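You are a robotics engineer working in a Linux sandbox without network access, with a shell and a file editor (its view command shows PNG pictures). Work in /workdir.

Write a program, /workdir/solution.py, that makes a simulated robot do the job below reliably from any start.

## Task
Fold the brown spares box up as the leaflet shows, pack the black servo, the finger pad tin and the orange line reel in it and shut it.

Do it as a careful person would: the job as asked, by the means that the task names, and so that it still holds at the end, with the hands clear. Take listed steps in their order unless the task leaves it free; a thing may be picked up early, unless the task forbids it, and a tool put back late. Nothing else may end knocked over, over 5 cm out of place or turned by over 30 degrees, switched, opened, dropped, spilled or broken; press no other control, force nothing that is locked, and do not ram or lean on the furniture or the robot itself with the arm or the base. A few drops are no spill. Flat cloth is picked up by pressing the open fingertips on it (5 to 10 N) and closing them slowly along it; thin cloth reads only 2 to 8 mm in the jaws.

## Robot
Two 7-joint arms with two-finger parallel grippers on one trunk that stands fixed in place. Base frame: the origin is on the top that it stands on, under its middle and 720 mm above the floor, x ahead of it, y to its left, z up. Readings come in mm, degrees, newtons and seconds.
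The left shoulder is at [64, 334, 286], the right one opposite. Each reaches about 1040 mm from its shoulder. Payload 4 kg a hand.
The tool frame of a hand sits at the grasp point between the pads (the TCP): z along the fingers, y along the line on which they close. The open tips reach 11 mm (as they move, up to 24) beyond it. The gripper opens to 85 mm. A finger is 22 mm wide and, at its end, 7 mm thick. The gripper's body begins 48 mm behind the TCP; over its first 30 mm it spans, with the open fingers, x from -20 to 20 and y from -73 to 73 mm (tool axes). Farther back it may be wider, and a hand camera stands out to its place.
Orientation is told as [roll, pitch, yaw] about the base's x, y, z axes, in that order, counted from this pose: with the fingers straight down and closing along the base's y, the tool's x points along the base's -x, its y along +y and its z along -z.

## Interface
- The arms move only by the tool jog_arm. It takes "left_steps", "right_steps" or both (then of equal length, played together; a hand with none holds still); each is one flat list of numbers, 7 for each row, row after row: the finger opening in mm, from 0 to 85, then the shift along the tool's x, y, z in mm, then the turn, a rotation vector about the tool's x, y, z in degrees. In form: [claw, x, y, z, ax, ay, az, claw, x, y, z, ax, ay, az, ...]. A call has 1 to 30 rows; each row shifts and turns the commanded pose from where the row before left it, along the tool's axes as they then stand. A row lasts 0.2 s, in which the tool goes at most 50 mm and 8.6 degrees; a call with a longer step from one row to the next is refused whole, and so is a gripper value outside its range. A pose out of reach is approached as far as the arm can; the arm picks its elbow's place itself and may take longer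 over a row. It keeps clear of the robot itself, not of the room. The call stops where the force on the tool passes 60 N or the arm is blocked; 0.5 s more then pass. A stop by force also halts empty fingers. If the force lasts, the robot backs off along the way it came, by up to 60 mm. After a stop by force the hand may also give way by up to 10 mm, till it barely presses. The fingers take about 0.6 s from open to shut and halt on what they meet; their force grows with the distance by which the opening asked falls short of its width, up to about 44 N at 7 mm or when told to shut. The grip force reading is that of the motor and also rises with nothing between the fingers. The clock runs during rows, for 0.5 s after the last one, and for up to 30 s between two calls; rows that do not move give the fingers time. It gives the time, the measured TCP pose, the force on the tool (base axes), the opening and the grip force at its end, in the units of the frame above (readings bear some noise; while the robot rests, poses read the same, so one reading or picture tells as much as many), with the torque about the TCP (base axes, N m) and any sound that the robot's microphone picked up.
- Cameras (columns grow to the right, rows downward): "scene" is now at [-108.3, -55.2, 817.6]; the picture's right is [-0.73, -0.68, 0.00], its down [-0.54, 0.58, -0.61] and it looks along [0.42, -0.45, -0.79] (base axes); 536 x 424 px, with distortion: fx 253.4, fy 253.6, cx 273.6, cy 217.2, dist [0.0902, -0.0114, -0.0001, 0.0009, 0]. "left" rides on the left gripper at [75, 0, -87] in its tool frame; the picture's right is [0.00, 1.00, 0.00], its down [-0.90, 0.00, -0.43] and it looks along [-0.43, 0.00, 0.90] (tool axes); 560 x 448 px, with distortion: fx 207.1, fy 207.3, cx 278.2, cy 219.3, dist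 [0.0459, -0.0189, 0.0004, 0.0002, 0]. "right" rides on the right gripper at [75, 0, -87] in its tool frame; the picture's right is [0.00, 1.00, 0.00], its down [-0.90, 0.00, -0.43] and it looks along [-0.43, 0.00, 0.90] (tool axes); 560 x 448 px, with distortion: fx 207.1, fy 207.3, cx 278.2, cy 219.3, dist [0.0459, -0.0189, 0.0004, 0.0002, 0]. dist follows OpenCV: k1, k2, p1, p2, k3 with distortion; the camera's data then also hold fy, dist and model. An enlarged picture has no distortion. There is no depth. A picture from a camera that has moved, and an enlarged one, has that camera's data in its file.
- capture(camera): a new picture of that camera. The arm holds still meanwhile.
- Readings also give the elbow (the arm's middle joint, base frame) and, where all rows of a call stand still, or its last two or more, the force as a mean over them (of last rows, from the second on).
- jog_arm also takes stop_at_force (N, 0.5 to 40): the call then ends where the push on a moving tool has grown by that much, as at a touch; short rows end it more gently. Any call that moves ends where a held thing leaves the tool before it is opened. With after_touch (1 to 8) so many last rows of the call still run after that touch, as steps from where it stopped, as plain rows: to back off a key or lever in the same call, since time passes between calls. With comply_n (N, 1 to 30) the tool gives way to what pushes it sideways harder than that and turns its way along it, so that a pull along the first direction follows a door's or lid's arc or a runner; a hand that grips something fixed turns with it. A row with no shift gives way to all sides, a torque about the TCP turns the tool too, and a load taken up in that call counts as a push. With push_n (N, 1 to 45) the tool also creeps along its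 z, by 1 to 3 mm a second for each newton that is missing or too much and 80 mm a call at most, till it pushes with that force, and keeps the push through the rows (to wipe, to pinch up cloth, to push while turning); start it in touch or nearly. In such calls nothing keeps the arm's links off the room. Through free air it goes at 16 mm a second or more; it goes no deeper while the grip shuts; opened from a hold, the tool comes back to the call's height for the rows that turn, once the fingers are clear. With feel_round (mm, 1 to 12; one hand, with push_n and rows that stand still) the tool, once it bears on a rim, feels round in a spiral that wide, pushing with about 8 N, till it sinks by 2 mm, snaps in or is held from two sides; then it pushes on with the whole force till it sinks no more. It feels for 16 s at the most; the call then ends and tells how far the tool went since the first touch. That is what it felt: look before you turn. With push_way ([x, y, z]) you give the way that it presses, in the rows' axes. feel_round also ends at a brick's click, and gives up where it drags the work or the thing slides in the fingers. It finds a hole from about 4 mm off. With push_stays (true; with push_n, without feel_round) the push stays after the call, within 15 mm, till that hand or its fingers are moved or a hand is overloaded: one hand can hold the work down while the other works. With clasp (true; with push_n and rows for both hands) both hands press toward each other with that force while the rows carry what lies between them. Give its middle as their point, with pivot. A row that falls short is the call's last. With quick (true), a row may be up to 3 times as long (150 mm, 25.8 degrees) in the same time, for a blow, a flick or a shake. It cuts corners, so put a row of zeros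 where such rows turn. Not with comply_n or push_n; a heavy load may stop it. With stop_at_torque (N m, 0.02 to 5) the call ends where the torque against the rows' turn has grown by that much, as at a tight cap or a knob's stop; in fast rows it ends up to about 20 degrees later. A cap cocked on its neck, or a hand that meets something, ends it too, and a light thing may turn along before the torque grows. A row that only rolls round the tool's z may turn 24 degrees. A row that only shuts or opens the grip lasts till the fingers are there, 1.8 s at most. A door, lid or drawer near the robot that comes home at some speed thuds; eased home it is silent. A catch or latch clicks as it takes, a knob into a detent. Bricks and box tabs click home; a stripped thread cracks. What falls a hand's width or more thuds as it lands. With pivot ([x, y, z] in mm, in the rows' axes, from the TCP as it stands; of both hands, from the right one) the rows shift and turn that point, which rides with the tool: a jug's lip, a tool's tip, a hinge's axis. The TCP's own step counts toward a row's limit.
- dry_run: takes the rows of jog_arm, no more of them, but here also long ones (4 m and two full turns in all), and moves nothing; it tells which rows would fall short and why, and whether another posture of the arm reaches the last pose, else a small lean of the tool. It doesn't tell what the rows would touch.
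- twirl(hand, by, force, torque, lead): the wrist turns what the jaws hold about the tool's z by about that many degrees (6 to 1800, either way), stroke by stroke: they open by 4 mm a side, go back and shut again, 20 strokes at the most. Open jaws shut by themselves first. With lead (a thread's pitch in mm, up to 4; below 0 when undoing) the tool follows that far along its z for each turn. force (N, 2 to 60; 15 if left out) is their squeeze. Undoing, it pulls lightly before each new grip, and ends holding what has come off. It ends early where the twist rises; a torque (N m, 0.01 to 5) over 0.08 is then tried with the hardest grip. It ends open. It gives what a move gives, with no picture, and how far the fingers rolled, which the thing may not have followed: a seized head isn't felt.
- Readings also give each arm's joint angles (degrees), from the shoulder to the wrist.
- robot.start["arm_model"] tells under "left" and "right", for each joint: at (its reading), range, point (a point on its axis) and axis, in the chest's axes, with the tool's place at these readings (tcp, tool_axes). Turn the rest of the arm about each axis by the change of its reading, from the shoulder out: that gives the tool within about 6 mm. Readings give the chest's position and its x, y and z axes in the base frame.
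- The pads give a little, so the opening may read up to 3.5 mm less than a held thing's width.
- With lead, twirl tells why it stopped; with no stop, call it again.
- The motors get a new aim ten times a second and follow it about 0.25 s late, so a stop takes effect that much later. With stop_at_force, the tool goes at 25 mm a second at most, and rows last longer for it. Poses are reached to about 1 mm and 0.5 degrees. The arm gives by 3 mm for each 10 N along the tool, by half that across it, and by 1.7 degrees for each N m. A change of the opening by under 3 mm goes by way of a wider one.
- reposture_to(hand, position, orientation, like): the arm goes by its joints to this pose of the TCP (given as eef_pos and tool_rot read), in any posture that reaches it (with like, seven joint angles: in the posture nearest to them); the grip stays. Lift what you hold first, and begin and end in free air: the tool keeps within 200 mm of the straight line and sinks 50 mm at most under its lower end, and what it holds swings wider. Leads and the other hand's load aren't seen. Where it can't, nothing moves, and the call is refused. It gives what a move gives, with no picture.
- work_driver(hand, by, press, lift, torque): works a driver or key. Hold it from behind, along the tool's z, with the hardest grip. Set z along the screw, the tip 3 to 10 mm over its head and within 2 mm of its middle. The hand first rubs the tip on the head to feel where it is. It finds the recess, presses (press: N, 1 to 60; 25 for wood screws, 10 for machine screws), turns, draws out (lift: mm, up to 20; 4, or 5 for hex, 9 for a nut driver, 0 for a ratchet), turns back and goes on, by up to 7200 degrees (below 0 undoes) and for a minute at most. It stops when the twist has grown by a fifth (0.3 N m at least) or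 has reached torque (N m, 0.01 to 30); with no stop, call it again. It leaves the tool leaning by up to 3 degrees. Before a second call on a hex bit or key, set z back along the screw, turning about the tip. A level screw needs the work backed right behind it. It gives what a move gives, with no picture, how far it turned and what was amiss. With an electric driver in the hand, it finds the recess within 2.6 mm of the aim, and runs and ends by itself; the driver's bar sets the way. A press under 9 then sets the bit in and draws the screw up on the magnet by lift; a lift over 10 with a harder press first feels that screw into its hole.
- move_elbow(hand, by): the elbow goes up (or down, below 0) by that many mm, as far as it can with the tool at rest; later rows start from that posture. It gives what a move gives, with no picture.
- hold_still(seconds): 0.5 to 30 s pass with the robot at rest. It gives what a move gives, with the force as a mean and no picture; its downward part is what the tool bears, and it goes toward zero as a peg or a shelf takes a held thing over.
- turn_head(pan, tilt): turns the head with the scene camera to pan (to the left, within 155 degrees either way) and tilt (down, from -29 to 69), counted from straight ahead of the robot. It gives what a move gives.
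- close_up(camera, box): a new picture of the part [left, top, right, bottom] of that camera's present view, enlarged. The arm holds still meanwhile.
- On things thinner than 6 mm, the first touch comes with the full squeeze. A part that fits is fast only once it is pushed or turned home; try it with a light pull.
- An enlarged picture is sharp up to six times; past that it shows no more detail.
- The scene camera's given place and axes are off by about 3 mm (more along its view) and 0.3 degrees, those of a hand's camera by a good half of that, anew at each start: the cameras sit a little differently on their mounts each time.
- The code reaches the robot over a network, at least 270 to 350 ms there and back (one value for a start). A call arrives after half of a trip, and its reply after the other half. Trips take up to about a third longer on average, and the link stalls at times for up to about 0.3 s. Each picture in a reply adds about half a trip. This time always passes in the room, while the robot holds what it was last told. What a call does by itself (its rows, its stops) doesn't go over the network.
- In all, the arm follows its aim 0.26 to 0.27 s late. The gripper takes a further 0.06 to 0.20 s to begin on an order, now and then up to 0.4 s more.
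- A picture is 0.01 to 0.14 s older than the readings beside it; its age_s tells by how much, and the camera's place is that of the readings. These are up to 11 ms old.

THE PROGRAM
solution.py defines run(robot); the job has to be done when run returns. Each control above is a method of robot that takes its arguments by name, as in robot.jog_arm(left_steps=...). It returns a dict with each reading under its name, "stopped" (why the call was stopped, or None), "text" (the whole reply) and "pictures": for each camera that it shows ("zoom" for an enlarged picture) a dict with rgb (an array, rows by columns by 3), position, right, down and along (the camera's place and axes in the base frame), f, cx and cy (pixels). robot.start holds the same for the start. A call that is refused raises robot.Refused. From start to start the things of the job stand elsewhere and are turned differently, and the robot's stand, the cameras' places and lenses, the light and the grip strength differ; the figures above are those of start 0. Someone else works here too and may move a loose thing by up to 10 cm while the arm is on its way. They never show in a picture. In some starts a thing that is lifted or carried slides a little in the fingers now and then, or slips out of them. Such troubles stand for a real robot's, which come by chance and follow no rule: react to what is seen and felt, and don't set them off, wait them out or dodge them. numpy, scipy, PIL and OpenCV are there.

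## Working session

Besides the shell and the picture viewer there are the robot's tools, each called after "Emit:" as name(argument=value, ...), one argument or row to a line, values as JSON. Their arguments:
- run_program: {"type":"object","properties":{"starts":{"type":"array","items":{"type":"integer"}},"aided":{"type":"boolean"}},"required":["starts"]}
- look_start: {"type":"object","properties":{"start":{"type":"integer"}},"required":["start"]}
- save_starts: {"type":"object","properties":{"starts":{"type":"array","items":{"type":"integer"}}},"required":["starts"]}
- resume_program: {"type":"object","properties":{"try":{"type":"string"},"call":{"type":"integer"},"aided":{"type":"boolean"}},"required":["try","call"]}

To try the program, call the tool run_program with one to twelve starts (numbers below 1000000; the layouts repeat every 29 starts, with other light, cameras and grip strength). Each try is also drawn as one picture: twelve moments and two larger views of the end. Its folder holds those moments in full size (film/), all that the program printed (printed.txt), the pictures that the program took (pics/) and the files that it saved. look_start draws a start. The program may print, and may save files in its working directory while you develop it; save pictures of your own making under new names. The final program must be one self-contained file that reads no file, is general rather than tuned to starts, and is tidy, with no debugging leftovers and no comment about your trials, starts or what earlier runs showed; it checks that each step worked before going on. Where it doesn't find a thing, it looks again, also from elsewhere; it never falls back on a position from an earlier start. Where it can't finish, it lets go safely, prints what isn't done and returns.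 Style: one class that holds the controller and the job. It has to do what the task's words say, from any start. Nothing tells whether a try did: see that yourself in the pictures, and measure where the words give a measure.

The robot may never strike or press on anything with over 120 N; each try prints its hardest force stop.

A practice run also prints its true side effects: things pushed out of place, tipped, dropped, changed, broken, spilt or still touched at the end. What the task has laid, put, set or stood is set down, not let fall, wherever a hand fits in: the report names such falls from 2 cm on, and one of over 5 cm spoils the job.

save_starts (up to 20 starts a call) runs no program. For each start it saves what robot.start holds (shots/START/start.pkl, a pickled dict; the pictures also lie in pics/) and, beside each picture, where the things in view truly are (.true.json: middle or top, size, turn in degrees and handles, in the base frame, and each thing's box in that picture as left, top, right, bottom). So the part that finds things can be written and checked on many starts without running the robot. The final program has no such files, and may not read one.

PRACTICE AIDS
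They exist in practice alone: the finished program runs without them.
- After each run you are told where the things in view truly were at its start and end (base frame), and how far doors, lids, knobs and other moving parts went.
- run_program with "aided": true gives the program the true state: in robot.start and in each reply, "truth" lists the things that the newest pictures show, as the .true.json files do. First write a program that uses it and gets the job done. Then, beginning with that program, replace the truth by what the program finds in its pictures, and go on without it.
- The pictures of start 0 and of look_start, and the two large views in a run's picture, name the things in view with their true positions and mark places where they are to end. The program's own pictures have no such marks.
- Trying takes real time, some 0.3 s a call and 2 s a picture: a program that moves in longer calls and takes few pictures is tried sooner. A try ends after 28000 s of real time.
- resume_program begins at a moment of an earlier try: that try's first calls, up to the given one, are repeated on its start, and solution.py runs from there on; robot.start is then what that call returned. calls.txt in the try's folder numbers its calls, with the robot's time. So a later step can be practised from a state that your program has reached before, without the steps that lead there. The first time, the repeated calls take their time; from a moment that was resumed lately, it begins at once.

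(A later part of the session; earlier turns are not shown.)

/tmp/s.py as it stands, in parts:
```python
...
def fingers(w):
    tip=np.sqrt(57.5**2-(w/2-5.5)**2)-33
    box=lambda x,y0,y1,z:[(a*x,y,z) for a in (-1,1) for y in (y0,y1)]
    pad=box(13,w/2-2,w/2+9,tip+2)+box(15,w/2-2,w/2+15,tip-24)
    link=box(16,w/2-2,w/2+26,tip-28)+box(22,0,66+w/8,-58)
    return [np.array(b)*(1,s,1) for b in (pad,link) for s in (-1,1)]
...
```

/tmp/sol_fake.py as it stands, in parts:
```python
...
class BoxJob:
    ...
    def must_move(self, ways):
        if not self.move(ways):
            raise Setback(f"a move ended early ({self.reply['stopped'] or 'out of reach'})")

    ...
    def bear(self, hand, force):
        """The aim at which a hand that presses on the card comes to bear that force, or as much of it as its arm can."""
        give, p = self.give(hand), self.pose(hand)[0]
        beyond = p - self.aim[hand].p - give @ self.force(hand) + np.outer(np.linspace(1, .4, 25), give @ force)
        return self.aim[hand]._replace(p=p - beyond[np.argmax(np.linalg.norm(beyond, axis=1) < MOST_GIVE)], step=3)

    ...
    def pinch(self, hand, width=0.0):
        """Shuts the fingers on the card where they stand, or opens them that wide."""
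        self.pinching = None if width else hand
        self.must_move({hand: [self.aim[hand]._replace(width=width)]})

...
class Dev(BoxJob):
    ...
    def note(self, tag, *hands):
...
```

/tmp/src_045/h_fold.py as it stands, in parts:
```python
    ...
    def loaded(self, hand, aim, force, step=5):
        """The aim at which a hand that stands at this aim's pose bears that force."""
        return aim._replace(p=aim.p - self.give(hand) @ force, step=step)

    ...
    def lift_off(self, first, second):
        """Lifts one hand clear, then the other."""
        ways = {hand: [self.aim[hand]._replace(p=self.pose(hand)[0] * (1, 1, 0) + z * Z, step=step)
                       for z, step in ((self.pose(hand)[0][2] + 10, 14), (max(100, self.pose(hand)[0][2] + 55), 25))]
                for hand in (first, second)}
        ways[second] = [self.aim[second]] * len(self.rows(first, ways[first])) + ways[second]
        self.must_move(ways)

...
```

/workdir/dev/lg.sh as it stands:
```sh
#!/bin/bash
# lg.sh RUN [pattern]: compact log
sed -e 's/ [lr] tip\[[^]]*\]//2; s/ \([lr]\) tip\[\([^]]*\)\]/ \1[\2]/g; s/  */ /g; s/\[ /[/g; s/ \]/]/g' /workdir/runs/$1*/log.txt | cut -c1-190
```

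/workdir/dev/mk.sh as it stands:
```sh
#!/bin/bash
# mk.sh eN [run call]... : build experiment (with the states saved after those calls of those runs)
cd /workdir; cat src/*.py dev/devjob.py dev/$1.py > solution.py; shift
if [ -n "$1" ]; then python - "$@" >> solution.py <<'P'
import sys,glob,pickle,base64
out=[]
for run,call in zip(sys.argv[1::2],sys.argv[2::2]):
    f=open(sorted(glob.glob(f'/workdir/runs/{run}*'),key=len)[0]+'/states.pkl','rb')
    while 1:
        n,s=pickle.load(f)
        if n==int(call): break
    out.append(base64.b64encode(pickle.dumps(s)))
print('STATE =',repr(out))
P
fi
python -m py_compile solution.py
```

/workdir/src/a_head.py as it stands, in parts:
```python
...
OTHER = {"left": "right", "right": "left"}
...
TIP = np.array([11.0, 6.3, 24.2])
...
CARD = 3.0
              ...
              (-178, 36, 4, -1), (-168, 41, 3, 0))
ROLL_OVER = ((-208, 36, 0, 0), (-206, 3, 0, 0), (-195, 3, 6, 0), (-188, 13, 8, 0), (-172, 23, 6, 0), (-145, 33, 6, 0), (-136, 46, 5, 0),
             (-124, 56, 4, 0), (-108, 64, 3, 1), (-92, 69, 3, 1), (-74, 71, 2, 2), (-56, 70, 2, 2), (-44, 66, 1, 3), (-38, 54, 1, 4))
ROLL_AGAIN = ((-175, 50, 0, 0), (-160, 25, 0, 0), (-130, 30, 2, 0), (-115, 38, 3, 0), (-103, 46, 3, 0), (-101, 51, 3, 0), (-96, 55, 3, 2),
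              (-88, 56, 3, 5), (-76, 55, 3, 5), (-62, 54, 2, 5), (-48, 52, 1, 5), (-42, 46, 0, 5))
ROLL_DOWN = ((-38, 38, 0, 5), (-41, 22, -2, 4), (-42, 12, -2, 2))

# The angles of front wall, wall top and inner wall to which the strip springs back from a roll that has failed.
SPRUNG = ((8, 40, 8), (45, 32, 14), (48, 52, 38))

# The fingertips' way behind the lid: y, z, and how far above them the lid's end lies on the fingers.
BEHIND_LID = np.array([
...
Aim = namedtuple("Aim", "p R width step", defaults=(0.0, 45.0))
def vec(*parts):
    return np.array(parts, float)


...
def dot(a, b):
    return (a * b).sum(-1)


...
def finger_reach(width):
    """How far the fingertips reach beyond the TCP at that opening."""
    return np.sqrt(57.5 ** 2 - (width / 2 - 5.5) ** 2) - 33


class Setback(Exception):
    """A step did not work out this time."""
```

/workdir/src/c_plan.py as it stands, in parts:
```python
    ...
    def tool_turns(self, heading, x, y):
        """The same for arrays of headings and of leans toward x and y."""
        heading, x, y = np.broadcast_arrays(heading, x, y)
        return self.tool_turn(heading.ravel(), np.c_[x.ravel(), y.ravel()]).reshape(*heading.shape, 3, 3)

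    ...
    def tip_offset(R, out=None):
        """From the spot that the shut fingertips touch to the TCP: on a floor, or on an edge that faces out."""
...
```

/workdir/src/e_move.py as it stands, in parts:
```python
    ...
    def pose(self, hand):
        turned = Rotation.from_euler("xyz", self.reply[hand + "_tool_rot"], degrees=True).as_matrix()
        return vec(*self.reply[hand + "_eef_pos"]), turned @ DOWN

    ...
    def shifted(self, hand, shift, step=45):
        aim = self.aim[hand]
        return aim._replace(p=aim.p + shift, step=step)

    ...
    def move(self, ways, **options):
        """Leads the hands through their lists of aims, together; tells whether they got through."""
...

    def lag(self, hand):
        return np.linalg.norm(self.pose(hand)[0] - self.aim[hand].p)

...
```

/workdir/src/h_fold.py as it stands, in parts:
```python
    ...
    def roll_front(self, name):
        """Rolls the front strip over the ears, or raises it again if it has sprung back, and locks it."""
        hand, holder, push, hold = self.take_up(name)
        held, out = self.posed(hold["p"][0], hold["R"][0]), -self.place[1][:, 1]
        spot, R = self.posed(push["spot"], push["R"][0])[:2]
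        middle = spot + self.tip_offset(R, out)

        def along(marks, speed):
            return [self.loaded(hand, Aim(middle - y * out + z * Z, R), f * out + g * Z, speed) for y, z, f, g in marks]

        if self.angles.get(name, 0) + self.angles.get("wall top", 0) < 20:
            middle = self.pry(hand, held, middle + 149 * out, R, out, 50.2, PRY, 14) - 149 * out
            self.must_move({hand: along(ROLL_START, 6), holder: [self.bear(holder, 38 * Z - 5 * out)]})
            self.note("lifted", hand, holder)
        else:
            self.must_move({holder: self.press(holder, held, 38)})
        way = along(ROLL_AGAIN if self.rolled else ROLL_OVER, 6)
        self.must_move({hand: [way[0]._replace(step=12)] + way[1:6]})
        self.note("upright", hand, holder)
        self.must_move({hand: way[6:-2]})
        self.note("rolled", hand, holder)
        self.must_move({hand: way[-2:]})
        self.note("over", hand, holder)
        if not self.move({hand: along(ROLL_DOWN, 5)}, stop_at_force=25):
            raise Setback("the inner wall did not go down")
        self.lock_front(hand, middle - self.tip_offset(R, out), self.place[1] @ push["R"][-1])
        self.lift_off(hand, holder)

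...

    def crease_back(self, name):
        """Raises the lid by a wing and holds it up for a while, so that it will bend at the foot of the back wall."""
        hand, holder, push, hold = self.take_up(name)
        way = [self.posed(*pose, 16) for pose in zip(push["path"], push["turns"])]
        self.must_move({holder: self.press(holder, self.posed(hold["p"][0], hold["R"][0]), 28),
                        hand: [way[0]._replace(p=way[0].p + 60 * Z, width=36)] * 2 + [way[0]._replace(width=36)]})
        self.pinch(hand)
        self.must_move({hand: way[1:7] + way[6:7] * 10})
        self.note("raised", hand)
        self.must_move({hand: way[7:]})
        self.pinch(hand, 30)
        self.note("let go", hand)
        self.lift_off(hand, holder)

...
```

```bash
cd /workdir; cat src/c_plan.py
```

```text
    # ------------------------------------------------------------------ room and clearance

    def posture(self, hand, p, R):
        """The wrist, the elbow and the tool's roll at these tool poses, and how far the arm is inside its joint ranges."""
        shoulder, tool = self.shoulder[hand], R[..., 2]
        wrist = p - WRIST_TO_TCP * tool
        span = wrist - shoulder
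        length = np.linalg.norm(span, axis=-1)
        ahead = unit(span * (1, 1, 0))
        bend = np.clip((UPPER_ARM ** 2 + length ** 2 - FOREARM ** 2) / (2 * UPPER_ARM * length), -1, 1)
        tilt = np.pi / 2 - np.arcsin(span[..., 2] / length) - np.arccos(bend)
        elbow = shoulder + UPPER_ARM * (np.sin(tilt)[..., None] * ahead + np.cos(tilt)[..., None] * Z)
        fore = unit(wrist - elbow)
        hinge = unit(np.cross(fore, tool))
        swing = np.degrees(np.arccos(np.clip(dot(hinge, np.cross(Z, ahead)), -1, 1)))
        pitch = np.degrees(np.arccos(np.clip(dot(fore, tool), -1, 1)))
        roll = np.degrees(np.arctan2(dot(hinge, R[..., 0]), -dot(hinge, R[..., 1])))
        ease = np.minimum.reduce([length - 258, 712 - length, 2 * (112 - pitch), 2 * (pitch - 6), 95 - swing,
                                  165 - np.abs(roll), 3 * (np.degrees(tilt) + 2)])
        return wrist, elbow, roll, ease

    def arm_shape(self, hand, p, R, width=0.0):
        """Balls that fill the arm at these tool poses, and how far it is inside its joint ranges."""
        wrist, elbow, _, ease = self.posture(hand, p, R)
        share = vec(.25, .5, .75, 1)[:, None]
        balls = np.concatenate([self.hand_balls(p, R, width),
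                                wrist[..., None, :] + share * (elbow - wrist)[..., None, :],
                                elbow[..., None, :] + share[:3] * (self.shoulder[hand] - elbow)[..., None, :]], -2)
        return balls, ease

    def leaflet_gap(self, points):
        """Distance of points from the A-shaped leaflet."""
        half, foot, lean, top = LEAFLET
        local = (points - self.leaflet[0]) @ self.leaflet[1]
        y, z = np.abs(local[..., 1] - lean), local[..., 2]
        foot = np.where(local[..., 1] < lean, foot + lean, foot - lean)
        slope = np.hypot(foot, top)
        across = (y * top + (z - top) * foot) / slope
        beyond = np.maximum(((z - top) * top - y * foot) / slope, 0)
        side = np.where(beyond > 0, np.hypot(across, beyond), across)
        end = np.abs(local[..., 0]) - half
        return np.where((side > 0) & (end > 0), np.hypot(side, end), np.maximum(side, end))

    def trunk_gap(self, points):
        """Distance of points from the camera mast and the feet of both arms."""
        gaps = []
        for a, b, radius in self.posts:
            t = np.clip(dot(points - a, b - a) / dot(b - a, b - a), 0, 1)
            gaps.append(np.linalg.norm(points - a - t[..., None] * (b - a), axis=-1) - radius)
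        return np.minimum.reduce(gaps)

    def table_gaps(self, points):
        """Distances of points inside the table's edges; the last edge is the open one at the robot."""
        return self.table[:, 2] - points[..., :2] @ self.table[:, :2].T

    def room_gap(self, hand, balls):
        """Least distance of an arm from the leaflet, the walls, the table top and the trunk.

        Fingertips that work at the table's level also have to be inside its open edge.
        """
        n = len(HAND_BALLS)
        gap = self.leaflet_gap(balls) - self.radii - 8
        gap[..., :n + 4] = np.minimum(gap[..., :n + 4], self.trunk_gap(balls[..., :n + 4, :]) - self.radii[:n + 4])
        gap[..., 4:] = np.minimum(gap[..., 4:], balls[..., 4:, 2] - self.radii[4:])
        keep, edges = np.minimum(self.radii[:, None], self.table_gaps(self.shoulder[hand])[:3] - 40), self.table_gaps(balls)
        edges[..., 1] -= np.clip(1.5 * (balls[..., 2] - 420), 0, PEGS)
        gap[..., 0] = np.minimum(gap[..., 0], np.where(balls[..., 0, 2] < 20, edges[..., 0, 3], 99))
        return np.minimum(gap, (edges[..., :3] - keep).min(-1)).min(-1)

    def ball_gap(self, a, b):
        """Least distance between two sets of arm balls."""
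        n = a.shape[-2]
        square = dot(a, a)[..., :, None] + dot(b, b)[..., None, :] - 2 * a @ np.swapaxes(b, -1, -2)
        return (np.sqrt(np.maximum(square, 0)) - self.radii[:n, None] - self.radii[:n]).min((-1, -2))

    @staticmethod
    def panel_frames(angles):
        """For each panel, the turn and shift that take it from the flat blank to its folded place."""
        frames = {"floor": (np.eye(3), np.zeros(3))}
        for name, (parent, point, out, _) in PANELS.items():
            if parent:
                R0, t0 = frames[parent]
                R, pivot = turn(np.cross((*out, 0), Z), angles.get(name, 0.0)), vec(*point, CARD / 2)
                frames[name] = R0 @ R, t0 + R0 @ (pivot - R @ pivot)
        return frames

    def card_gap(self, balls, angles, skip=()):
        """Least distance of arm balls, given in the box frame, from the panels that stand up."""
        gap = np.full(balls.shape[:-2], 999.0)
        for name, (R, t) in self.panel_frames(angles).items():
            if name not in skip and np.abs(R - np.eye(3)).max() > .05:
                outline = np.array(PANELS[name][3])
                low, high = vec(*outline.min(0), 0), vec(*outline.max(0), CARD)
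                local = (balls - t) @ R
                away = np.linalg.norm(local - np.clip(local, low, high), axis=-1)
                gap = np.minimum(gap, (away - self.radii[:balls.shape[-2]]).min(-1))
        return gap

    @staticmethod
    def hand_balls(p, R, width=0.0):
        local = HAND_BALLS[:, :3] + np.multiply.outer(width, np.outer(BALL_SPREAD, Y))
        return p[..., None, :] + local @ np.swapaxes(R, -1, -2)

    # ------------------------------------------------------------------ ways to hold and to push

    @staticmethod
    def tool_turn(heading, lean):
        """Tool axes with the camera toward heading and the wrist leant along the vector lean, by its length."""
        lean = np.asarray(lean, float)
        tilt = np.radians(np.stack([-lean[..., 1], lean[..., 0], 0 * lean[..., 0]], -1))
        return Rotation.from_rotvec(tilt).as_matrix() @ turn(Z, np.asarray(heading) + 180.0) @ DOWN

    def tool_turns(self, heading, x, y):
        """The same for arrays of headings and of leans toward x and y."""
        heading, x, y = np.broadcast_arrays(heading, x, y)
        return self.tool_turn(heading.ravel(), np.c_[x.ravel(), y.ravel()]).reshape(*heading.shape, 3, 3)

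    @staticmethod
    def keyed(keys, **more):
        """Ways of one hand with the poses that are checked for clearance, picked from its paths."""
        return dict(more, p=np.stack([p[:, k] for (p, _), k in keys], 1), R=np.stack([R[:, k] for (_, R), k in keys], 1))

    @staticmethod
    def tip_offset(R, out=None):
        """From the spot that the shut fingertips touch to the TCP: on a floor, or on an edge that faces out."""
        corners = R @ (TIP * [(1, 1, 1), (1, -1, 1), (-1, 1, 1), (-1, -1, 1)]).T
        offset = -R[..., 2] * TIP[2]
        offset[..., 2] = -corners[..., 2, :].min(-1)
        if out is not None:
            offset = offset - out * (dot(offset, out) + (out @ corners).min(-1))[..., None]
        return offset

    def holds(self, spots, angles, count=260, most=30):
        """A fixed random choice of ways to press on these spots of the card."""
        rng = np.random.default_rng(1)
        n = count * 4
        spot = np.array(spots, float)[rng.integers(len(spots), size=n)]
        way, size = rng.uniform(0, 2 * np.pi, n), most * np.sqrt(rng.uniform(0, 1, n))
        R = self.tool_turn(rng.integers(8, size=n) * 45.0, size[:, None] * np.stack([np.cos(way), np.sin(way)], 1))
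        p = spot + self.tip_offset(R)
        free = np.flatnonzero(self.card_gap(self.hand_balls(p, R), angles) > 5)[:count]
        return dict(spot=spot[free], p=p[free, None], R=R[free, None], cost=(size[free] / 12) ** 2)

    def pair_up(self, push, hold, angles, skip, line=None):
        """A step: its pushes, its holds, and how well each push goes with each hold."""
        if push["R"].ndim == 3:
            push["R"] = np.repeat(push["R"][:, None], push["p"].shape[1], 1)
        pushing = self.hand_balls(push["p"], push["R"], push.get("width", 0))
        holding = self.hand_balls(hold["p"], hold["R"])
        gap = np.array([self.ball_gap(balls, holding).min(1) for balls in pushing])
        gap = np.minimum(gap, 10 + 3 * self.card_gap(pushing, angles, skip).min(1)[:, None])
        cost = push["cost"][:, None] + hold["cost"]
        if line is not None:
            off = np.abs(dot(push["spot"][:, None] - hold["spot"], line))
            gap, cost = np.where(off <= 25, gap, -99), cost + (off / 15) ** 2
        return dict(push=push, hold=hold, gap=gap, cost=cost)

    def flap_step(self, name, angles):
        """Ways to lift a long flap by its edge and to fold it right over."""
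        parent, point, out, outline = PANELS[name]
        point, out = vec(*point, 0), vec(*out, 0)
        along = np.cross(Z, out)
        depth = (np.array(outline) @ out[:2]).max() - point @ out
        stations = np.linspace(-1, 1, 5) * (36 if "wing" in name else 60 if "side" in name else 45)
        station, flip, lean = np.array(list(itertools.product(stations, (0, 180), (-24, -12, 0, 12, 24)))).T
        R = self.tool_turn(np.degrees(np.arctan2(out[1], out[0])) + flip, lean[:, None] * along[:2] + out[:2])
        spot = point + station[:, None] * along
        keys = np.array([(depth + 12) * out + 60 * Z, (depth + 12) * out + Z, -(depth - 9) * out + 8 * Z, -(depth - 12) * out + 75 * Z])
        push = dict(spot=spot, R=R, p=(spot + self.tip_offset(R, out))[:, None] + keys,
                    depth=depth + 0 * lean, cost=(lean / 12) ** 2 + (station / 60) ** 2)
        spots = [point + s * along - d * out + CARD * Z for s in stations for d in (120, 140, 155, 164)]
        return self.pair_up(push, self.holds(spots, angles), angles, [name], along)

    def ear_step(self, name, angles):
        """Ways to sweep an ear round its crease.

        The flat of the fingers turns with the ear and leans back, so that the tips push it low down;
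        pushed higher, it would tip the side in and dig into the card under it.
        """
        side, end = np.sign(PANELS[name][1])
        flip, (outward, endward) = np.repeat((0, 180), 7), np.array(2 * [
            (4, 2), (1, 10), (11, 6), (9, -3), (2, 19), (12, 18), (2, 29)]).T
        ear = np.linspace(-58, 160, 15)
        R = self.tool_turns(flip[:, None] + side * end * np.clip(ear, 5, 55), side * outward[:, None], end * endward[:, None])
        ear = np.radians(ear)[:, None]
        along = np.cos(ear) * end * Y - np.sin(ear) * side * X
        ahead = -np.cos(ear) * side * X - np.sin(ear) * end * Y
        rise = 42 * R[..., 2] / R[..., 2, 2, None] * (1, 1, 0)
        flat, edge = np.abs(dot(R[..., 0], ahead)), np.abs(dot(R[..., 1], ahead))
        lead = TIP[0] * flat + np.maximum(TIP[1] * edge, 19 * edge + dot(rise, ahead)) + CARD / 2
        radius = 42 - dot(rise, along) * np.clip(ear[:, 0] - 1, 0, 1)
        path = vec(side * 91.5, end * 93.3, 5.5) + radius[..., None] * along - lead[..., None] * ahead + self.tip_offset(R)
        nudge = vec(side * 93, end * 72, 28) + self.tip_offset(R[:, 0], side * X)
        push = self.keyed([((path, R), k) for k in (0, 0, 7, 14)] + [((nudge[:, None], R), 0)], path=path, turns=R,
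                          cost=(outward / 9) ** 2 + ((endward - 8) / 9) ** 2)
        push["p"][:, 0] += 62 * Z
        spots = [(x, y, CARD) for x in (-45, 0, 45) for y in (-70, -35, 0, 35, 70)]
        return self.pair_up(push, self.holds(spots, angles), angles, [name, PANELS[name][0]])

    def front_step(self, angles):
        """Ways to lift the front strip, roll it over the ears and push it home from inside."""
        station, flip, lean = np.array(list(itertools.product((-15, 0, 15), (-90, 90), (-21, -14, -7, 0, 7, 14, 21)))).T
        leans = np.repeat(lean, 5)[:, None] * X[:2] + np.outer(np.tile((-1, -1, -1, -1, 4), len(lean)), Y[:2])
        R = self.tool_turn(np.repeat(flip, 5), leans).reshape(-1, 5, 3, 3)
        spot = station[:, None] * X
        keys = vec((0, -222, 60), (0, -222, 1), (0, -52, 56), (0, -52, 20), (0, -76, 8))
        push = dict(spot=spot, R=R, p=spot[:, None] + self.tip_offset(R) + keys, cost=(lean / 9) ** 2)
        spots = [(x, y, CARD) for x in (-30, -15, 0, 15, 30) for y in (50, 65, 80)]
        hold = dict(self.holds(spots, angles), firm=FIRM_REACH)
        return self.pair_up(push, hold, angles, ["front wall", "wall top", "inner wall"], X)

    def back_step(self, angles):
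        """Ways to pinch a wing and to raise the lid by it, which creases the back wall."""
        side, flip, back = np.array(list(itertools.product((-1, 1), (90, -90), (-8, 4, 16)))).T
        side, flip, back, late = [np.repeat(a, 3) for a in (side, flip, back)] + [np.tile((-16, -4, 8), len(side))]
        wall = np.array([0, 13, 26, 39, 52, 64, 76, 56, 36])
        R = self.tool_turns(flip[:, None], 0, back[:, None] + (late - back)[:, None] * wall / 76)
        wall = np.radians(wall)[:, None]
        R = np.array([turn(np.cos(wall) * Y + np.sin(wall) * Z, -9 * s) for s in side]) @ R
        pads = (96.5 + 180 * np.cos(wall) - 28 * np.sin(wall)) * Y + (1.5 + 180 * np.sin(wall) + 28 * np.cos(wall)) * Z
        path = pads + 83 * side[:, None, None] * X - 11 * R[..., 2], R
        push = self.keyed([(path, k) for k in (0, 0, 3, 6)], path=path[0], turns=R, width=36.0,
                          cost=((back - late - 18) / 12) ** 2 + ((back - 6) / 12) ** 2)
        push["p"][:, 0] += 60 * Z
        hold = self.holds([(x, -60, CARD) for x in (-40, 0, 40)], angles, 120, 24)
        return self.pair_up(push, hold, angles, ["right lid wing", "left lid wing"])

    def lid_step(self, angles):
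        """Ways to push the back wall home from behind and to fold the lid over,
        while the other hand backs the front wall and then guides the flap in."""
        heading, back, aside = np.array([
            (heading, back, aside) for heading in (62, 90, 118, -90) for back in ((10, 18, 26) if heading > 0 else (24,))
            for aside in (-20, -10, 0, 10, 20)]).T
        R = self.tool_turns(heading[:, None], aside[:, None], back[:, None] + np.zeros(len(BEHIND_LID)))
        marks = BEHIND_LID[:, :2] @ (Y, Z) - np.outer(np.tan(np.radians(back)), BEHIND_LID[:, 2])[..., None] * Y
        behind = marks + self.tip_offset(R, Y), R
        R = self.tool_turns(heading[:, None], aside[:, None], vec(24, 14, 4))
        clamp = vec(0, 93, 53) - TIP[2] * R[..., 2] + TIP[1] * np.abs(R[..., 2:, 1]) * Z, R
        keys = [(behind, k) for k in (0, 1, 7, 9, 10)] + [(clamp, 0), (clamp, 2)]
        push = self.keyed(keys, cost=(aside / 11) ** 2 + ((back - 18) / 14) ** 2 + 4 * (np.abs(heading) != 90))
        (push["behind"], push["behind turns"]), (push["clamp"], push["clamp turns"]) = behind, clamp
        heading, aside = np.array(list(itertools.product((-90, 90), (-24, -12, 0, 12, 24)))).T
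        R = self.tool_turns(heading[:, None], aside[:, None], np.outer(-22 - 14 * (heading > 0), (1, 0)))
        front = vec((0, -98, 32), (0, -83, 55.5)) + self.tip_offset(R, -Y), R
        hold = self.keyed([(front, k) for k in (0, 0, 0, 0, 0, 1, 1)], cost=(aside / 14) ** 2 + (heading > 0) * 5)
        return self.pair_up(push, hold, {**angles, "back wall": 0}, ["lid flap", "right lid wing", "left lid wing"])

    def rate_step(self, step, place, enough=-99.0):
        """The best way to do a step with the box at this place: score, pushing hand, push and hold."""
        origin, axes = place
        push, hold = step["push"], step["hold"]
        best = (-99.0, None, None, None)
        for hand in HANDS:
            pushing, ease = self.arm_shape(hand, origin + push["p"] @ axes.T, axes @ push["R"], push.get("width", 0))
            can_push = ease.min(1)
            i = np.flatnonzero(can_push > enough)
            can_push = np.minimum(can_push[i], self.room_gap(hand, pushing[i]).min(1)) if len(i) else i
            if not len(i) or can_push.max() <= enough:
                continue
            holding, ease = self.arm_shape(OTHER[hand], origin + hold["p"] @ axes.T, axes @ hold["R"])
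            span = np.linalg.norm((holding[:, :, 0] - self.shoulder[OTHER[hand]])[..., :2], axis=-1)
            ease = np.minimum(ease, (hold.get("firm", np.inf) - span) / 3)
            j = np.flatnonzero(ease.min(1) > enough)
            if not len(j):
                continue
            can_hold = np.minimum(ease[j], self.room_gap(OTHER[hand], holding[j])).min(1)
            gap = np.minimum(np.minimum(can_push[:, None], can_hold), step["gap"][np.ix_(i, j)])
            cost = step["cost"][np.ix_(i, j)]
            score = np.minimum(gap, 35) - cost
            a, b = np.unravel_index(np.argsort(-score, axis=None)[:24], score.shape)
            apart = np.minimum(self.ball_gap(pushing[i[a]], holding[j[b]]).min(1),
                               self.ball_gap(pushing[i[a], 0], holding[j[b], 0] + HOVER * Z)) - 10
            score = np.minimum(np.minimum(gap[a, b], apart), 35) - cost[a, b]
            k = np.argmax(score)
            if score[k] > best[0]:
                best = (score[k], hand, i[a[k]], j[b[k]])
        return best
```

```bash
cd /workdir; mkdir -p old; cp src/h_fold.py old/h_fold_056.py; cp src/a_head.py old/a_head_056.py; cp src/c_plan.py old/c_plan_056.py
python - <<'P'
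import re
s=open('src/h_fold.py').read()
a=s.index('        self.must_move({hand: way[6:-2]})')
b=s.index('    def crease_back')
s=s[:a]+'''        self.must_move({hand: way[6:]})
        self.note("rolled", hand, holder)
        self.pinch_front(hand, middle - self.tip_offset(R, out), self.place[1] @ push["R"][-1])
        self.lift_off(hand, holder)

    def pinch_front(self, hand, middle, R):
        """Turns the hand across the wall, comes down astride it, pinches the inner wall home and pushes the tabs into their slots."""
        holder, back = OTHER[hand], self.place[1][:, 1]

        def astride(y, z, width, force, step=6):
            p = middle + self.tip_offset(R) + (y - width / 2) * back + z * Z + (TIP[2] - finger_reach(width)) * R[:, 2]
            return self.loaded(hand, Aim(p, R, width), force * Z, step)

        way = [astride(*mark) for mark in ASTRIDE]
        self.must_move({hand: way[:1]})
        self.note("turned", hand, holder)
        self.must_move({hand: way[1:5]})
        self.note("opened", hand, holder)
        self.must_move({hand: way[5:7]})
        self.note("astride", hand, holder)
        self.must_move({hand: way[7:]})
        self.note("down", hand, holder)
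        self.must_move({holder: [self.bear(holder, 6 * Z)._replace(step=6)]})
        self.note("eased", hand, holder)
        self.pinching = hand
        self.must_move({hand: [astride(-88, 10, 10, 0, 45)._replace(width=0)]})
        self.note("pinched", hand, holder)
        self.must_move({hand: [self.aim[hand]] * 2})
        self.note("pinched", hand, holder)
        for force in (15, 30):
            self.must_move({hand: [astride(-88, 8, 10, force, 3)._replace(width=0)]})
            self.note("pushed", hand, holder)
        self.must_move({hand: [astride(-88, 8, 10, 0, 3)._replace(width=0)]})
        self.pinch(hand, 30)
        self.note("let go", hand, holder)

'''+s[b:]
open('src/h_fold.py','w').write(s)
s=open('src/a_head.py').read()
a=s.index('ROLL_OVER ='); b=s.index('# The angles of front wall')
s=s[:a]+'''ROLL_OVER = ((-208, 36, 0, 0), (-206, 3, 0, 0), (-195, 3, 6, 0), (-188, 13, 8, 0), (-172, 23, 6, 0), (-145, 33, 6, 0), (-136, 46, 5, 0),
             (-124, 56, 4, 0), (-108, 64, 3, 1), (-92, 69, 3, 1), (-74, 70, 2, 2), (-58, 66, 2, 3))
ROLL_AGAIN = ((-175, 50, 0, 0), (-160, 25, 0, 0), (-130, 30, 2, 0), (-115, 38, 3, 0), (-106, 46, 3, 0), (-104, 53, 3, 0), (-97, 59, 3, 2),
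              (-88, 62, 3, 3), (-74, 63, 2, 3), (-58, 63, 2, 3))

# The way down astride the wall: y of the inner pad, z of the fingertips, the opening, and the force that they bear upward.
ASTRIDE = ((-67, 62, 0, 4), (-67, 61, 15, 4), (-67, 61, 30, 4), (-67, 61, 45, 4), (-67, 61, 60, 4), (-68, 52, 52, 5), (-69, 44, 44, 6),
           (-70, 38, 33, 7), (-70, 24, 33, 6), (-70, 10, 33, 4))

'''+s[b:]
open('src/a_head.py','w').write(s)
s=open('src/c_plan.py').read()
a=s.index('        """Ways to lift the front strip'); b=s.index('        spots = [(x, y, CARD) for x in (-30, -15')
s=s[:a]+'''        """Ways to lift the front strip, roll it over the ears, turn the hand and pinch the wall."""
        station, flip, twist, lean = np.array(list(itertools.product((-15, 0, 15), (-90, 90), (-90, 90), (-18, -12, -6, 0, 6, 12, 18)))).T
        R = self.tool_turns(flip[:, None] + np.outer(twist, (0, 0, 0, .5, 1, 1)), lean[:, None], vec(-1, -1, -1, 0, 0, 0))
        spot = station[:, None] * X
        keys = vec((0, -222, 60), (0, -222, 1), (0, -67, 62), (0, -67, 62), (0, -67, 62), (0, -90, 8))
        push = dict(spot=spot, R=R, p=spot[:, None] + self.tip_offset(R) + keys, cost=(lean / 9) ** 2)
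'''+s[b:]
open('src/c_plan.py','w').write(s)
P
bash dev/mk.sh e22 047_start15 166 047_start3 154
```

```text
(no output)
```

Emit:
resume_program(
  try="047_start15",
  call=166,
  aided=true,
)

```text
start 15: the program ran to its end; ended at 514 s after 36 calls; force stops 1, the hardest at 64 N; side effects: none; picture: runs/057_start15/film.png
truly, at the start (base frame, mm): brown spares box middle [242.0, -196.0, 2.0], turned 78.0 degrees; black servo middle [244.0, -458.0, 10.0], turned -44.0 degrees; brown spares box inside top [240.0, -196.0, 3.0], turned 78.0 degrees; finger pad tin middle [419.0, -571.0, 10.0], turned 59.0 degrees; orange line reel middle [443.0, -476.0, 10.0], turned 94.0 degrees; leaflet middle [425.0, 27.0, 133.0], turned -45.0 degrees; brown spares box right front ear middle [386.0, -108.0, 2.0], turned to -0.0 degrees (shut 90.0, open 0.0); brown spares box right side middle [266.0, -82.0, 2.0], turned to 0.0 degrees (shut 90.0, open 0.0); brown spares box inner wall middle [415.0, -233.0, 2.0], turned to 0.0 degrees (shut 90.0, open 0.0); brown spares box wall top middle [388.0, -227.0, 2.0], turned to -0.0 degrees (shut 90.0, open 0.0); brown spares box left front ear middle [337.0, -335.0, 2.0], turned to -0.0 degrees (shut 90.0, open 0.0); brown spares box front wall middle [360.0, -221.0, 2.0], turned to -0.0 degrees (shut 90.0, open 0.0); brown spares box right back ear middle [148.0, -57.0, 2.0], turned to 0.0 degrees (shut 90.0, open 0.0); brown spares box left side middle [218.0, -310.0, 2.0], turned to 0.0 degrees (shut 90.0, open 0.0); brown spares box back wall middle [123.0, -171.0, 2.0], turned to -0.0 degrees (shut 90.0, open 0.0); brown spares box right lid wing middle [29.0, -42.0, 2.0], turned to 0.0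 degrees (shut 90.0, open 0.0)
truly, at the end (base frame, mm): brown spares box middle [520.0, -361.0, 2.0], turned 82.0 degrees; black servo middle [457.0, -668.0, 10.0], turned -32.0 degrees; brown spares box inside top [518.0, -361.0, 3.0], turned 82.0 degrees; finger pad tin middle [372.0, -610.0, 10.0], turned 58.0 degrees; brown spares box inner wall middle [632.0, -377.0, 67.0], turned to 22.2 degrees (shut 90.0, open 0.0); brown spares box wall top middle [646.0, -379.0, 43.0], turned to 49.4 degrees (shut 90.0, open 0.0); brown spares box left back ear middle [415.0, -414.0, 29.0], turned to 82.2 degrees (shut 90.0, open 0.0); brown spares box right back ear middle [433.0, -283.0, 28.0], turned to 82.9 degrees (shut 90.0, open 0.0); brown spares box back wall middle [400.0, -345.0, 2.0], turned to 0.0 degrees (shut 90.0, open 0.0); brown spares box front wall middle [631.0, -377.0, 21.0], turned to 50.7 degrees (shut 90.0, open 0.0); brown spares box left front ear middle [606.0, -439.0, 29.0], turned to 84.3 degrees (shut 90.0, open 0.0); brown spares box right front ear middle [624.0, -311.0, 28.0], turned to 84.0 degrees (shut 90.0, open 0.0); brown spares box left side middle [507.0, -455.0, 26.0], turned to 84.0 degrees (shut 90.0, open 0.0); brown spares box right side middle [533.0, -269.0, 26.0], turned to 85.9 degrees (shut 90.0, open 0.0); brown spares box lid middle [285.0, -329.0, 2.0], turned to -0.1 degrees (shut 90.0, open 0.0); brown spares box left lid wing middle [267.0, -433.0, 2.0], turned to 0.1 degrees (shut 90.0, open 0.0)
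truly, parts that move: brown spares box right front ear turns from 90 (shut) to 0 (open) degrees: -0 at the start, -0 to 103.8 on the way, 84 at the end; brown spares box right side turns from 90 (shut) to 0 (open) degrees: 0 at the start, 0 to 90 on the way, 85.9 at the end; brown spares box inner wall turns from 90 (shut) to 0 (open) degrees: 0 at the start, 0 to 40.4 on the way, 22.2 at the end; brown spares box wall top turns from 90 (shut) to 0 (open) degrees: -0 at the start, -0 to 95.8 on the way, 49.4 at the end; brown spares box left front ear turns from 90 (shut) to 0 (open) degrees: -0 at the start, -0 to 106.8 on the way, 84.3 at the end; brown spares box front wall turns from 90 (shut) to 0 (open) degrees: -0 at the start, -0.1 to 91.8 on the way, 50.7 at the end; brown spares box right back ear turns from 90 (shut) to 0 (open) degrees: 0 at the start, 0 to 83 on the way, 82.9 at the end; brown spares box left side turns from 90 (shut) to 0 (open) degrees: 0 at the start, 0 to 90 on the way, 84 at the end
```

```bash
cd /workdir; dev/lg.sh 057
```

```text
171 424 box [435.1 -348.9 81.4] moved 47.0 err [-1.2 -0.3] -0.6 
175 431 box [435.1 -348.9 81.3] moved 0.4 err [-1.4 -0.3] -0.7 
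175 431 STEP FW 12 right at [-15. -222.] -90 [0, -1] hold [-7. 84.] -134 [18, 9]
176 437 . down: r[-14.1 -219.4 -0.1] e[1 -2 5] F[0 1 3] e[-8 -4 33] F[6 4 29] | RFE81 LS74 LBE82 
177 439 . push: r[-14.6 -209.7 -0.1] e[0 -7 7] F[0 -12 3] e[-12 0 33] F[2 8 30] | 
178 442 . pried: r[-14.7 -200.3 30.] e[0 -9 8] F[-2 -13 4] e[-12 0 33] F[3 8 30] | IW18 WT18 
179 448 . lifted: r[-14.5 -180.4 44.5] e[0 -4 4] F[0 -4 3] e[-13 -3 34] F[-3 4 27] | IW20 WT40 FW6 
180 454 . upright: r[-14.2 -156.6 35.5] e[1 -4 4] F[1 -6 2] e[-12 -3 34] F[0 2 27] | IW18 WT64 FW12 
181 458 . rolled: r[-13.3 -68.1 65.4] e[2 -2 2] F[0 -3 2] e[-12 -3 34] F[-1 4 28] | RFE104 RS83 IW13 WT56 LFE107 FW92 LS80 
182 462 . turned: r[-13.3 -65.9 62.6] e[2 -1 3] F[1 -1 3] e[-12 -3 34] F[-1 3 28] | RFE101 WT58 
183 464 . opened: r[-13.4 -95.3 62.9] e[2 0 4] F[0 1 4] w61.1/1.9 e[-12 -3 34] F[-1 4 29] | RFE89 IW18 WT66 LFE92 FW84 LS83 
184 466 . astride: r[-13.2 -89. 44.7] e[2 -1 5] F[1 0 4] w44.8/0.4 e[-12 -3 34] F[-1 4 28] | RS90 IW21 WT89 LFE89 FW82 LS90 
185 STOP jog_arm stopped in row 6 (right hand): the held thing left the tool; the commanded pose is now the measured one
 in must_move < pinch_front < roll_front < fold
185 468 . setback: a move ended early (stopped in row 6 (right hand): the held thing left the tool; the commanded pose is now the measured one): | IW37 WT96 FW88 
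188 470 box [434.6 -348.4 81.9] moved 2.0 err [0.6 2.4] -0.1 IW34/19
192 484 box [435.6 -349.4 81.2] moved 2.7 err [-2. -0.9] -0.8 IW38/19
192 484 STEP FW 12 right at [-15. -222.] -90 [0, -1] hold [-7. 84.] -134 [18, 9]
194 496 . upright: r[-13.9 -155.8 31.5] e[1 -2 0] F[0 -1 1] e[-7 -6 33] F[5 4 34] | RFE84 RS86 IW19 WT49 LFE84 FW51 LS84 
195 500 . rolled: r[-14. -68.5 63.2] e[1 -1 0] F[0 0 1] e[-7 -6 33] F[6 3 34] | RFE88 RS84 IW22 WT65 LFE90 FW81 
196 504 . turned: r[-13.6 -68. 60.5] e[2 -2 1] F[0 0 1] e[-8 -6 33] F[4 4 33] | IW27 WT68 LFE87 FW76 
197 506 . opened: r[-13.6 -96.8 61.2] e[1 -1 3] F[0 1 3] w60.7/1.9 e[-8 -6 33] F[5 3 33] | RFE86 IW29 WT72 FW69 
198 508 . astride: r[-13.4 -91.5 49.2] e[2 -2 9] F[0 2 15] w45.2/3.4 e[-8 -6 33] F[4 4 34] | RFE88 RS90 IW40 WT75 FW67 LS90 
199 STOP jog_arm stopped in row 8 (right hand): the force on the tool passed its limit at 64 N (the readings are from after the
 in must_move < pinch_front < roll_front < fold
199 510 . setback: a move ended early (stopped in row 8 (right hand): the force on the tool passed its limit at 64 N (the readings are from after the stop); the commanded pose is now the mea
202 513 box [435.6 -351.4 81.6] moved 2.3 err [-2.6 -0.] -0.4 IW33/22
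END 512.6 ['left back ear'] RFE84 RS86 IW22 WT49 LFE84 FW51 LS84
```

```bash
cd /workdir; python - <<'P'
s=open('src/h_fold.py').read()
a=s.index('        way = [astride(*mark) for mark in ASTRIDE]')
b=s.index('    def crease_back')
s=s[:a]+'''        way = [astride(*mark) for mark in ASTRIDE]
        self.must_move({hand: way[:7]})
        self.note("opened", hand, holder)
        for aim in way[7:]:
            self.slip_to(hand, aim)
            self.note("astride", hand)
        self.must_move({holder: [self.shifted(holder, self.pose(holder)[0] + 4 * Z - self.aim[holder].p, 8)]})
        self.note("eased", hand, holder)
        self.pinching = hand
        self.slip_to(hand, astride(-88, 10, 10, 0, 45)._replace(width=0))
        self.note("pinched", hand)
        self.slip_to(hand, self.aim[hand])
        self.note("pinched", hand)
        for force in (15, 30):
            self.slip_to(hand, astride(-88, 8, 10, force, 3)._replace(width=0))
            self.note("pushed", hand)
        self.slip_to(hand, astride(-88, 8, 10, 0, 3)._replace(width=0))
        self.pinch(hand, 30)
        self.note("let go", hand, holder)

'''+s[b:]
open('src/h_fold.py','w').write(s)
s=open('src/a_head.py').read()
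a=s.index('ASTRIDE ='); b=s.index('# The angles of front wall')
s=s[:a]+'''ASTRIDE = ((-67, 62, 0, 4), (-67, 61, 16, 4), (-67, 61, 32, 4), (-67, 61, 48, 4), (-67, 61, 64, 4), (-67, 52, 64, 5), (-67, 43, 64, 6),
           (-68, 41, 46, 6), (-70, 36, 33, 7), (-70, 24, 33, 6), (-70, 10, 33, 4))

'''+s[b:]
open('src/a_head.py','w').write(s)
s=open('src/e_move.py').read()
s=s.replace('''    def lag(self, hand):''','''    def slip_to(self, hand, aim):
        """Goes on to an aim also where the robot halts because the card has slid between the fingers."""
        for _ in range(3):
            if self.move({hand: [aim]}) or "held thing" not in str(self.reply["stopped"]):
                break
        if self.reply["stopped"]:
            raise Setback(f"a move ended early ({self.reply['stopped']})")

    def lag(self, hand):''')
open('src/e_move.py','w').write(s)
P
bash dev/mk.sh e22 047_start15 166 047_start3 154
```

```text
(no output)
```

Emit:
resume_program(
  try="047_start15",
  call=166,
  aided=true,
)

```text
start 15: the program ran to its end; ended at 542 s after 55 calls; force stops 0; side effects: none; picture: runs/058_start15/film.png
truly, at the start (base frame, mm): brown spares box middle [242.0, -196.0, 2.0], turned 78.0 degrees; black servo middle [244.0, -458.0, 10.0], turned -44.0 degrees; brown spares box inside top [240.0, -196.0, 3.0], turned 78.0 degrees; finger pad tin middle [419.0, -571.0, 10.0], turned 59.0 degrees; orange line reel middle [443.0, -476.0, 10.0], turned 94.0 degrees; leaflet middle [425.0, 27.0, 133.0], turned -45.0 degrees; brown spares box right front ear middle [386.0, -108.0, 2.0], turned to -0.0 degrees (shut 90.0, open 0.0); brown spares box right side middle [266.0, -82.0, 2.0], turned to 0.0 degrees (shut 90.0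, open 0.0); brown spares box inner wall middle [415.0, -233.0, 2.0], turned to 0.0 degrees (shut 90.0, open 0.0); brown spares box wall top middle [388.0, -227.0, 2.0], turned to -0.0 degrees (shut 90.0, open 0.0); brown spares box left front ear middle [337.0, -335.0, 2.0], turned to -0.0 degrees (shut 90.0, open 0.0); brown spares box front wall middle [360.0, -221.0, 2.0], turned to -0.0 degrees (shut 90.0, open 0.0); brown spares box right back ear middle [148.0, -57.0, 2.0], turned to 0.0 degrees (shut 90.0, open 0.0); brown spares box left side middle [218.0, -310.0, 2.0], turned to 0.0 degrees (shut 90.0, open 0.0); brown spares box back wall middle [123.0, -171.0, 2.0], turned to -0.0 degrees (shut 90.0, open 0.0); brown spares box right lid wing middle [29.0, -42.0, 2.0], turned to 0.0 degrees (shut 90.0, open 0.0)
truly, at the end (base frame, mm): brown spares box middle [527.0, -362.0, 2.0], turned 80.0 degrees; black servo middle [457.0, -668.0, 10.0], turned -32.0 degrees; brown spares box inside top [525.0, -361.0, 3.0], turned 80.0 degrees; finger pad tin middle [372.0, -610.0, 10.0], turned 58.0 degrees; orange line reel middle [582.0, -670.0, 10.0], turned 95.0 degrees; brown spares box wall top middle [619.0, -378.0, 51.0], turned to 79.4 degrees (shut 90.0, open 0.0); brown spares box inner wall middle [615.0, -377.0, 28.0], turned to 99.6 degrees (shut 90.0, open 0.0); brown spares box front wall middle [622.0, -378.0, 26.0], turned to 89.5 degrees (shut 90.0, open 0.0); brown spares box left front ear middle [608.0, -439.0, 27.0], turned to 89.6 degrees (shut 90.0, open 0.0); brown spares box left back ear middle [420.0, -409.0, 27.0], turned to 81.8 degrees (shut 90.0, open 0.0); brown spares box back wall middle [407.0, -341.0, 2.0], turned to 0.0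 degrees (shut 90.0, open 0.0); brown spares box right back ear middle [442.0, -281.0, 27.0], turned to 82.5 degrees (shut 90.0, open 0.0); brown spares box right front ear middle [629.0, -316.0, 27.0], turned to 89.6 degrees (shut 90.0, open 0.0); brown spares box left side middle [511.0, -452.0, 26.0], turned to 88.8 degrees (shut 90.0, open 0.0); brown spares box right side middle [542.0, -271.0, 26.0], turned to 88.8 degrees (shut 90.0, open 0.0); brown spares box lid middle [293.0, -321.0, 2.0], turned to -0.0 degrees (shut 90.0, open 0.0)
truly, parts that move: brown spares box right front ear turns from 90 (shut) to 0 (open) degrees: -0 at the start, -0 to 101.8 on the way, 89.6 at the end; brown spares box right side turns from 90 (shut) to 0 (open) degrees: 0 at the start, 0 to 90 on the way, 88.8 at the end; brown spares box inner wall turns from 90 (shut) to 0 (open) degrees: 0 at the start, 0 to 109.3 on the way, 99.6 at the end; brown spares box wall top turns from 90 (shut) to 0 (open) degrees: -0 at the start, -0 to 96.9 on the way, 79.4 at the end; brown spares box left front ear turns from 90 (shut) to 0 (open) degrees: -0 at the start, -0 to 106.3 on the way, 89.6 at the end; brown spares box front wall turns from 90 (shut) to 0 (open) degrees: -0 at the start, -0.1 to 91.6 on the way, 89.5 at the end; brown spares box right back ear turns from 90 (shut) to 0 (open) degrees: 0 at the start, 0 to 83 on the way, 82.5 at the end; brown spares box left side turns from 90 (shut) to 0 (open) degrees: 0 at the start, 0 to 90 on the way, 88.8 at the end
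```

```bash
cd /workdir; dev/lg.sh 058 | tail -n +6
```

```text
178 442 . pried: r[-15. -200.3 29.6] e[0 -9 8] F[0 -14 5] e[-12 -1 34] F[1 7 30] | IW18 WT18 
179 448 . lifted: r[-14.5 -180.7 44.2] e[0 -4 4] F[0 -5 4] e[-11 -4 33] F[0 4 28] | IW20 WT40 FW6 
180 454 . upright: r[-14.4 -156.5 35.2] e[0 -4 4] F[0 -6 1] e[-12 -4 33] F[0 5 28] | IW17 WT66 FW11 
181 458 . rolled: r[-13.4 -67.6 65.8] e[2 -2 3] F[0 -2 2] e[-12 -4 33] F[0 5 27] | RFE102 RS83 IW13 WT57 LFE106 FW92 LS80 
182 464 . opened: r[-13.5 -95.9 42.7] e[2 0 4] F[0 2 4] w65.2/1.1 e[-12 -4 33] F[1 4 28] | RFE89 RS90 IW20 WT91 LFE90 FW84 LS90 
183 465 . astride: r[-13.7 -88.6 40.1] e[1 0 3] F[1 0 3] w46.0/1.4 | IW29 WT88 
184 466 . astride: r[-13.7 -84.1 35.9] e[1 0 5] F[0 3 5] w34.2/3.0 | IW39 WT86 FW86 
185 STOP jog_arm stopped in row 2 (right hand): the held thing left the tool; the commanded pose is now the measured one
186 469 . astride: r[-13.8 -86.6 23.9] e[1 -3 4] F[0 2 4] w33.4/0.9 | IW50 WT91 FW88 
187 470 . astride: r[-14.4 -85.6 10.7] e[1 -1 4] F[1 1 2] w33.4/0.9 | IW53 WT97 
188 471 . eased: r[-14.4 -85.6 10.4] e[1 -1 3] F[1 1 2] w33.4/0.8 e[-1 1 -1] F[0 0 0] | 
189 473 . pinched: r[-14.4 -93. 11.9] e[1 -1 2] F[1 2 2] | RS88 IW109 WT71 FW90 LS88 
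190 474 . pinched: r[-14.7 -93.2 11.9] e[0 -1 2] F[1 1 2] | 
191 476 . pushed: r[-15. -93.5 11.6] e[0 -5 14] F[0 3 21] | 
192 477 . pushed: r[-14.9 -93.5 11.4] e[1 -9 23] F[0 3 34] | IW106 WT74 
194 481 . let go: r[-15.4 -93.3 12.1] e[0 -1 4] F[-1 -1 0] w29.7/0.1 e[-1 0 -1] F[0 -1 0] | IW103 WT76 
197 484 box [437.6 -347.4 80.7] moved 3.6 err [0.2 -0.4] -0.3 WT89/76 IW90/103
197 484 . done front wall: | 
 in fold
197 484 . setback: the tabs were not heard to click home: | 
199 484 box [437.6 -347.4 80.6] moved 0.4 err [0. -0.4] -0.4 WT90/76 IW90/103
203 500 box [439.6 -347.9 80.3] moved 2.2 err [-0.5 -2.5] -0.7 WT90/76 IW90/103
203 500 STEP FW 10 right at [-15. -222.] -90 [0, -1] hold [-7. 84.] -134 [18, 9]
205 511 . upright: r[-13.6 -156. 32.3] e[1 -3 1] F[0 0 0] e[-9 -4 33] F[3 4 33] | 
206 516 . rolled: r[-14.2 -69.7 64.6] e[1 -2 1] F[0 0 1] e[-9 -4 33] F[5 4 32] | 
207 521 . opened: r[-14.1 -101.6 39.5] e[1 -4 0] F[-1 0 0] w63.9/0.0 e[-9 -4 33] F[4 4 33] | 
208 522 . astride: r[-13.7 -93.9 38.4] e[2 -4 1] F[0 0 1] w46.0/0.0 | 
209 524 . astride: r[-14.1 -88.1 32.3] e[1 -3 1] F[-1 1 1] w32.9/0.1 | 
210 525 . astride: r[-13.9 -87.6 20.9] e[1 -2 1] F[-1 1 0] w32.9/0.1 | 
211 526 . astride: r[-14.4 -88.9 8.5] e[1 -3 1] F[0 -1 0] w32.9/0.1 | 
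212 528 . eased: r[-14.5 -88.8 8.2] e[1 -3 1] F[0 1 0] w32.9/0.1 e[-1 1 0] F[-1 0 1] | 
213 530 . pinched: r[-14.2 -96.5 10.2] e[1 -3 0] F[0 0 0] | WT78 RBE82 
214 531 . pinched: r[-14.2 -96.3 9.9] e[1 -3 0] F[0 0 0] | 
215 533 . pushed: r[-14.6 -95.5 8.8] e[1 -6 10] F[-1 3 16] | 
216 534 . pushed: r[-14.6 -95.5 8.7] e[1 -10 20] F[0 2 30] | IW101 WT80 click, click
218 538 . let go: r[-13.8 -96.8 9.1] e[1 -4 0] F[0 0 0] w29.8/0.0 e[-1 1 -1] F[0 0 1] | 
221 540 box [444.1 -346.9 79.8] moved 4.8 err [-0.5 -0.8] -0.2 WT90/79 IW90/100
221 540 . done front wall: | 
END 540.4 ['front wall'] 
```

```bash
cd /workdir; python - <<'P'
s=open('src/h_fold.py').read()
a=s.index('    def pinch_front')
b=s.index('    def crease_back')
s=s[:a]+'''    def pinch_front(self, hand, middle, R):
        """Turns the hand across the wall, comes down astride it, pinches the inner wall home and presses the tabs into their slots."""
        holder, back = OTHER[hand], self.place[1][:, 1]

        def astride(y, z, width, force, step=6):
            p = middle + self.tip_offset(R) + y * back + z * Z + (TIP[2] - finger_reach(width)) * R[:, 2]
            return self.loaded(hand, Aim(p, R, width), force * Z, step)

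        self.must_move({hand: [astride(*mark) for mark in OVER_WALL]})
        self.note("opened", hand, holder)
        for mark in ASTRIDE:
            self.slip_to(hand, astride(*mark))
        self.note("astride", hand)
        self.must_move({holder: [self.bear(holder, 3 * Z)._replace(step=8)]})
        self.pinching, self.rolled = hand, True
        self.slip_to(hand, astride(-93, 13, 6, 0, 45))
        self.note("pinched", hand)
        self.slip_to(hand, astride(-93, 8, 6, 36, 3))
        self.note("pushed", hand)
        wall = dot(self.pose(hand)[0] - middle, back)
        self.slip_to(hand, astride(wall, 12, 26, 0, 45))
        self.note("let go", hand)
        self.pinching = None
        self.slip_to(hand, astride(wall, 68, 26, 0, 15))
        self.must_move({hand: [astride(wall, 68, 0, 0), astride(wall, 52, 0, 32, 5)]})
        self.note("top", hand)

'''+s[b:]
open('src/h_fold.py','w').write(s)
s=open('src/a_head.py').read()
a=s.index('# The way down astride'); b=s.index('# The angles of front wall')
s=s[:a]+'''# The way over the wall and down astride it: y of the hand's middle, z of the fingertips, the opening, and the force that they bear upward.
OVER_WALL = ((-67, 62, 0, 4), (-75, 61, 16, 4, 9), (-83, 61, 32, 4, 9), (-91, 61, 48, 4, 9), (-99, 61, 64, 4, 9), (-99, 43, 64, 6))
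ASTRIDE = ((-91, 41, 46, 6), (-86.5, 36, 33, 7), (-86.5, 13, 33, 4))

'''+s[b:]
open('src/a_head.py','w').write(s)
P
bash dev/mk.sh e22 047_start15 166 047_start3 154
```

```text
(no output)
```

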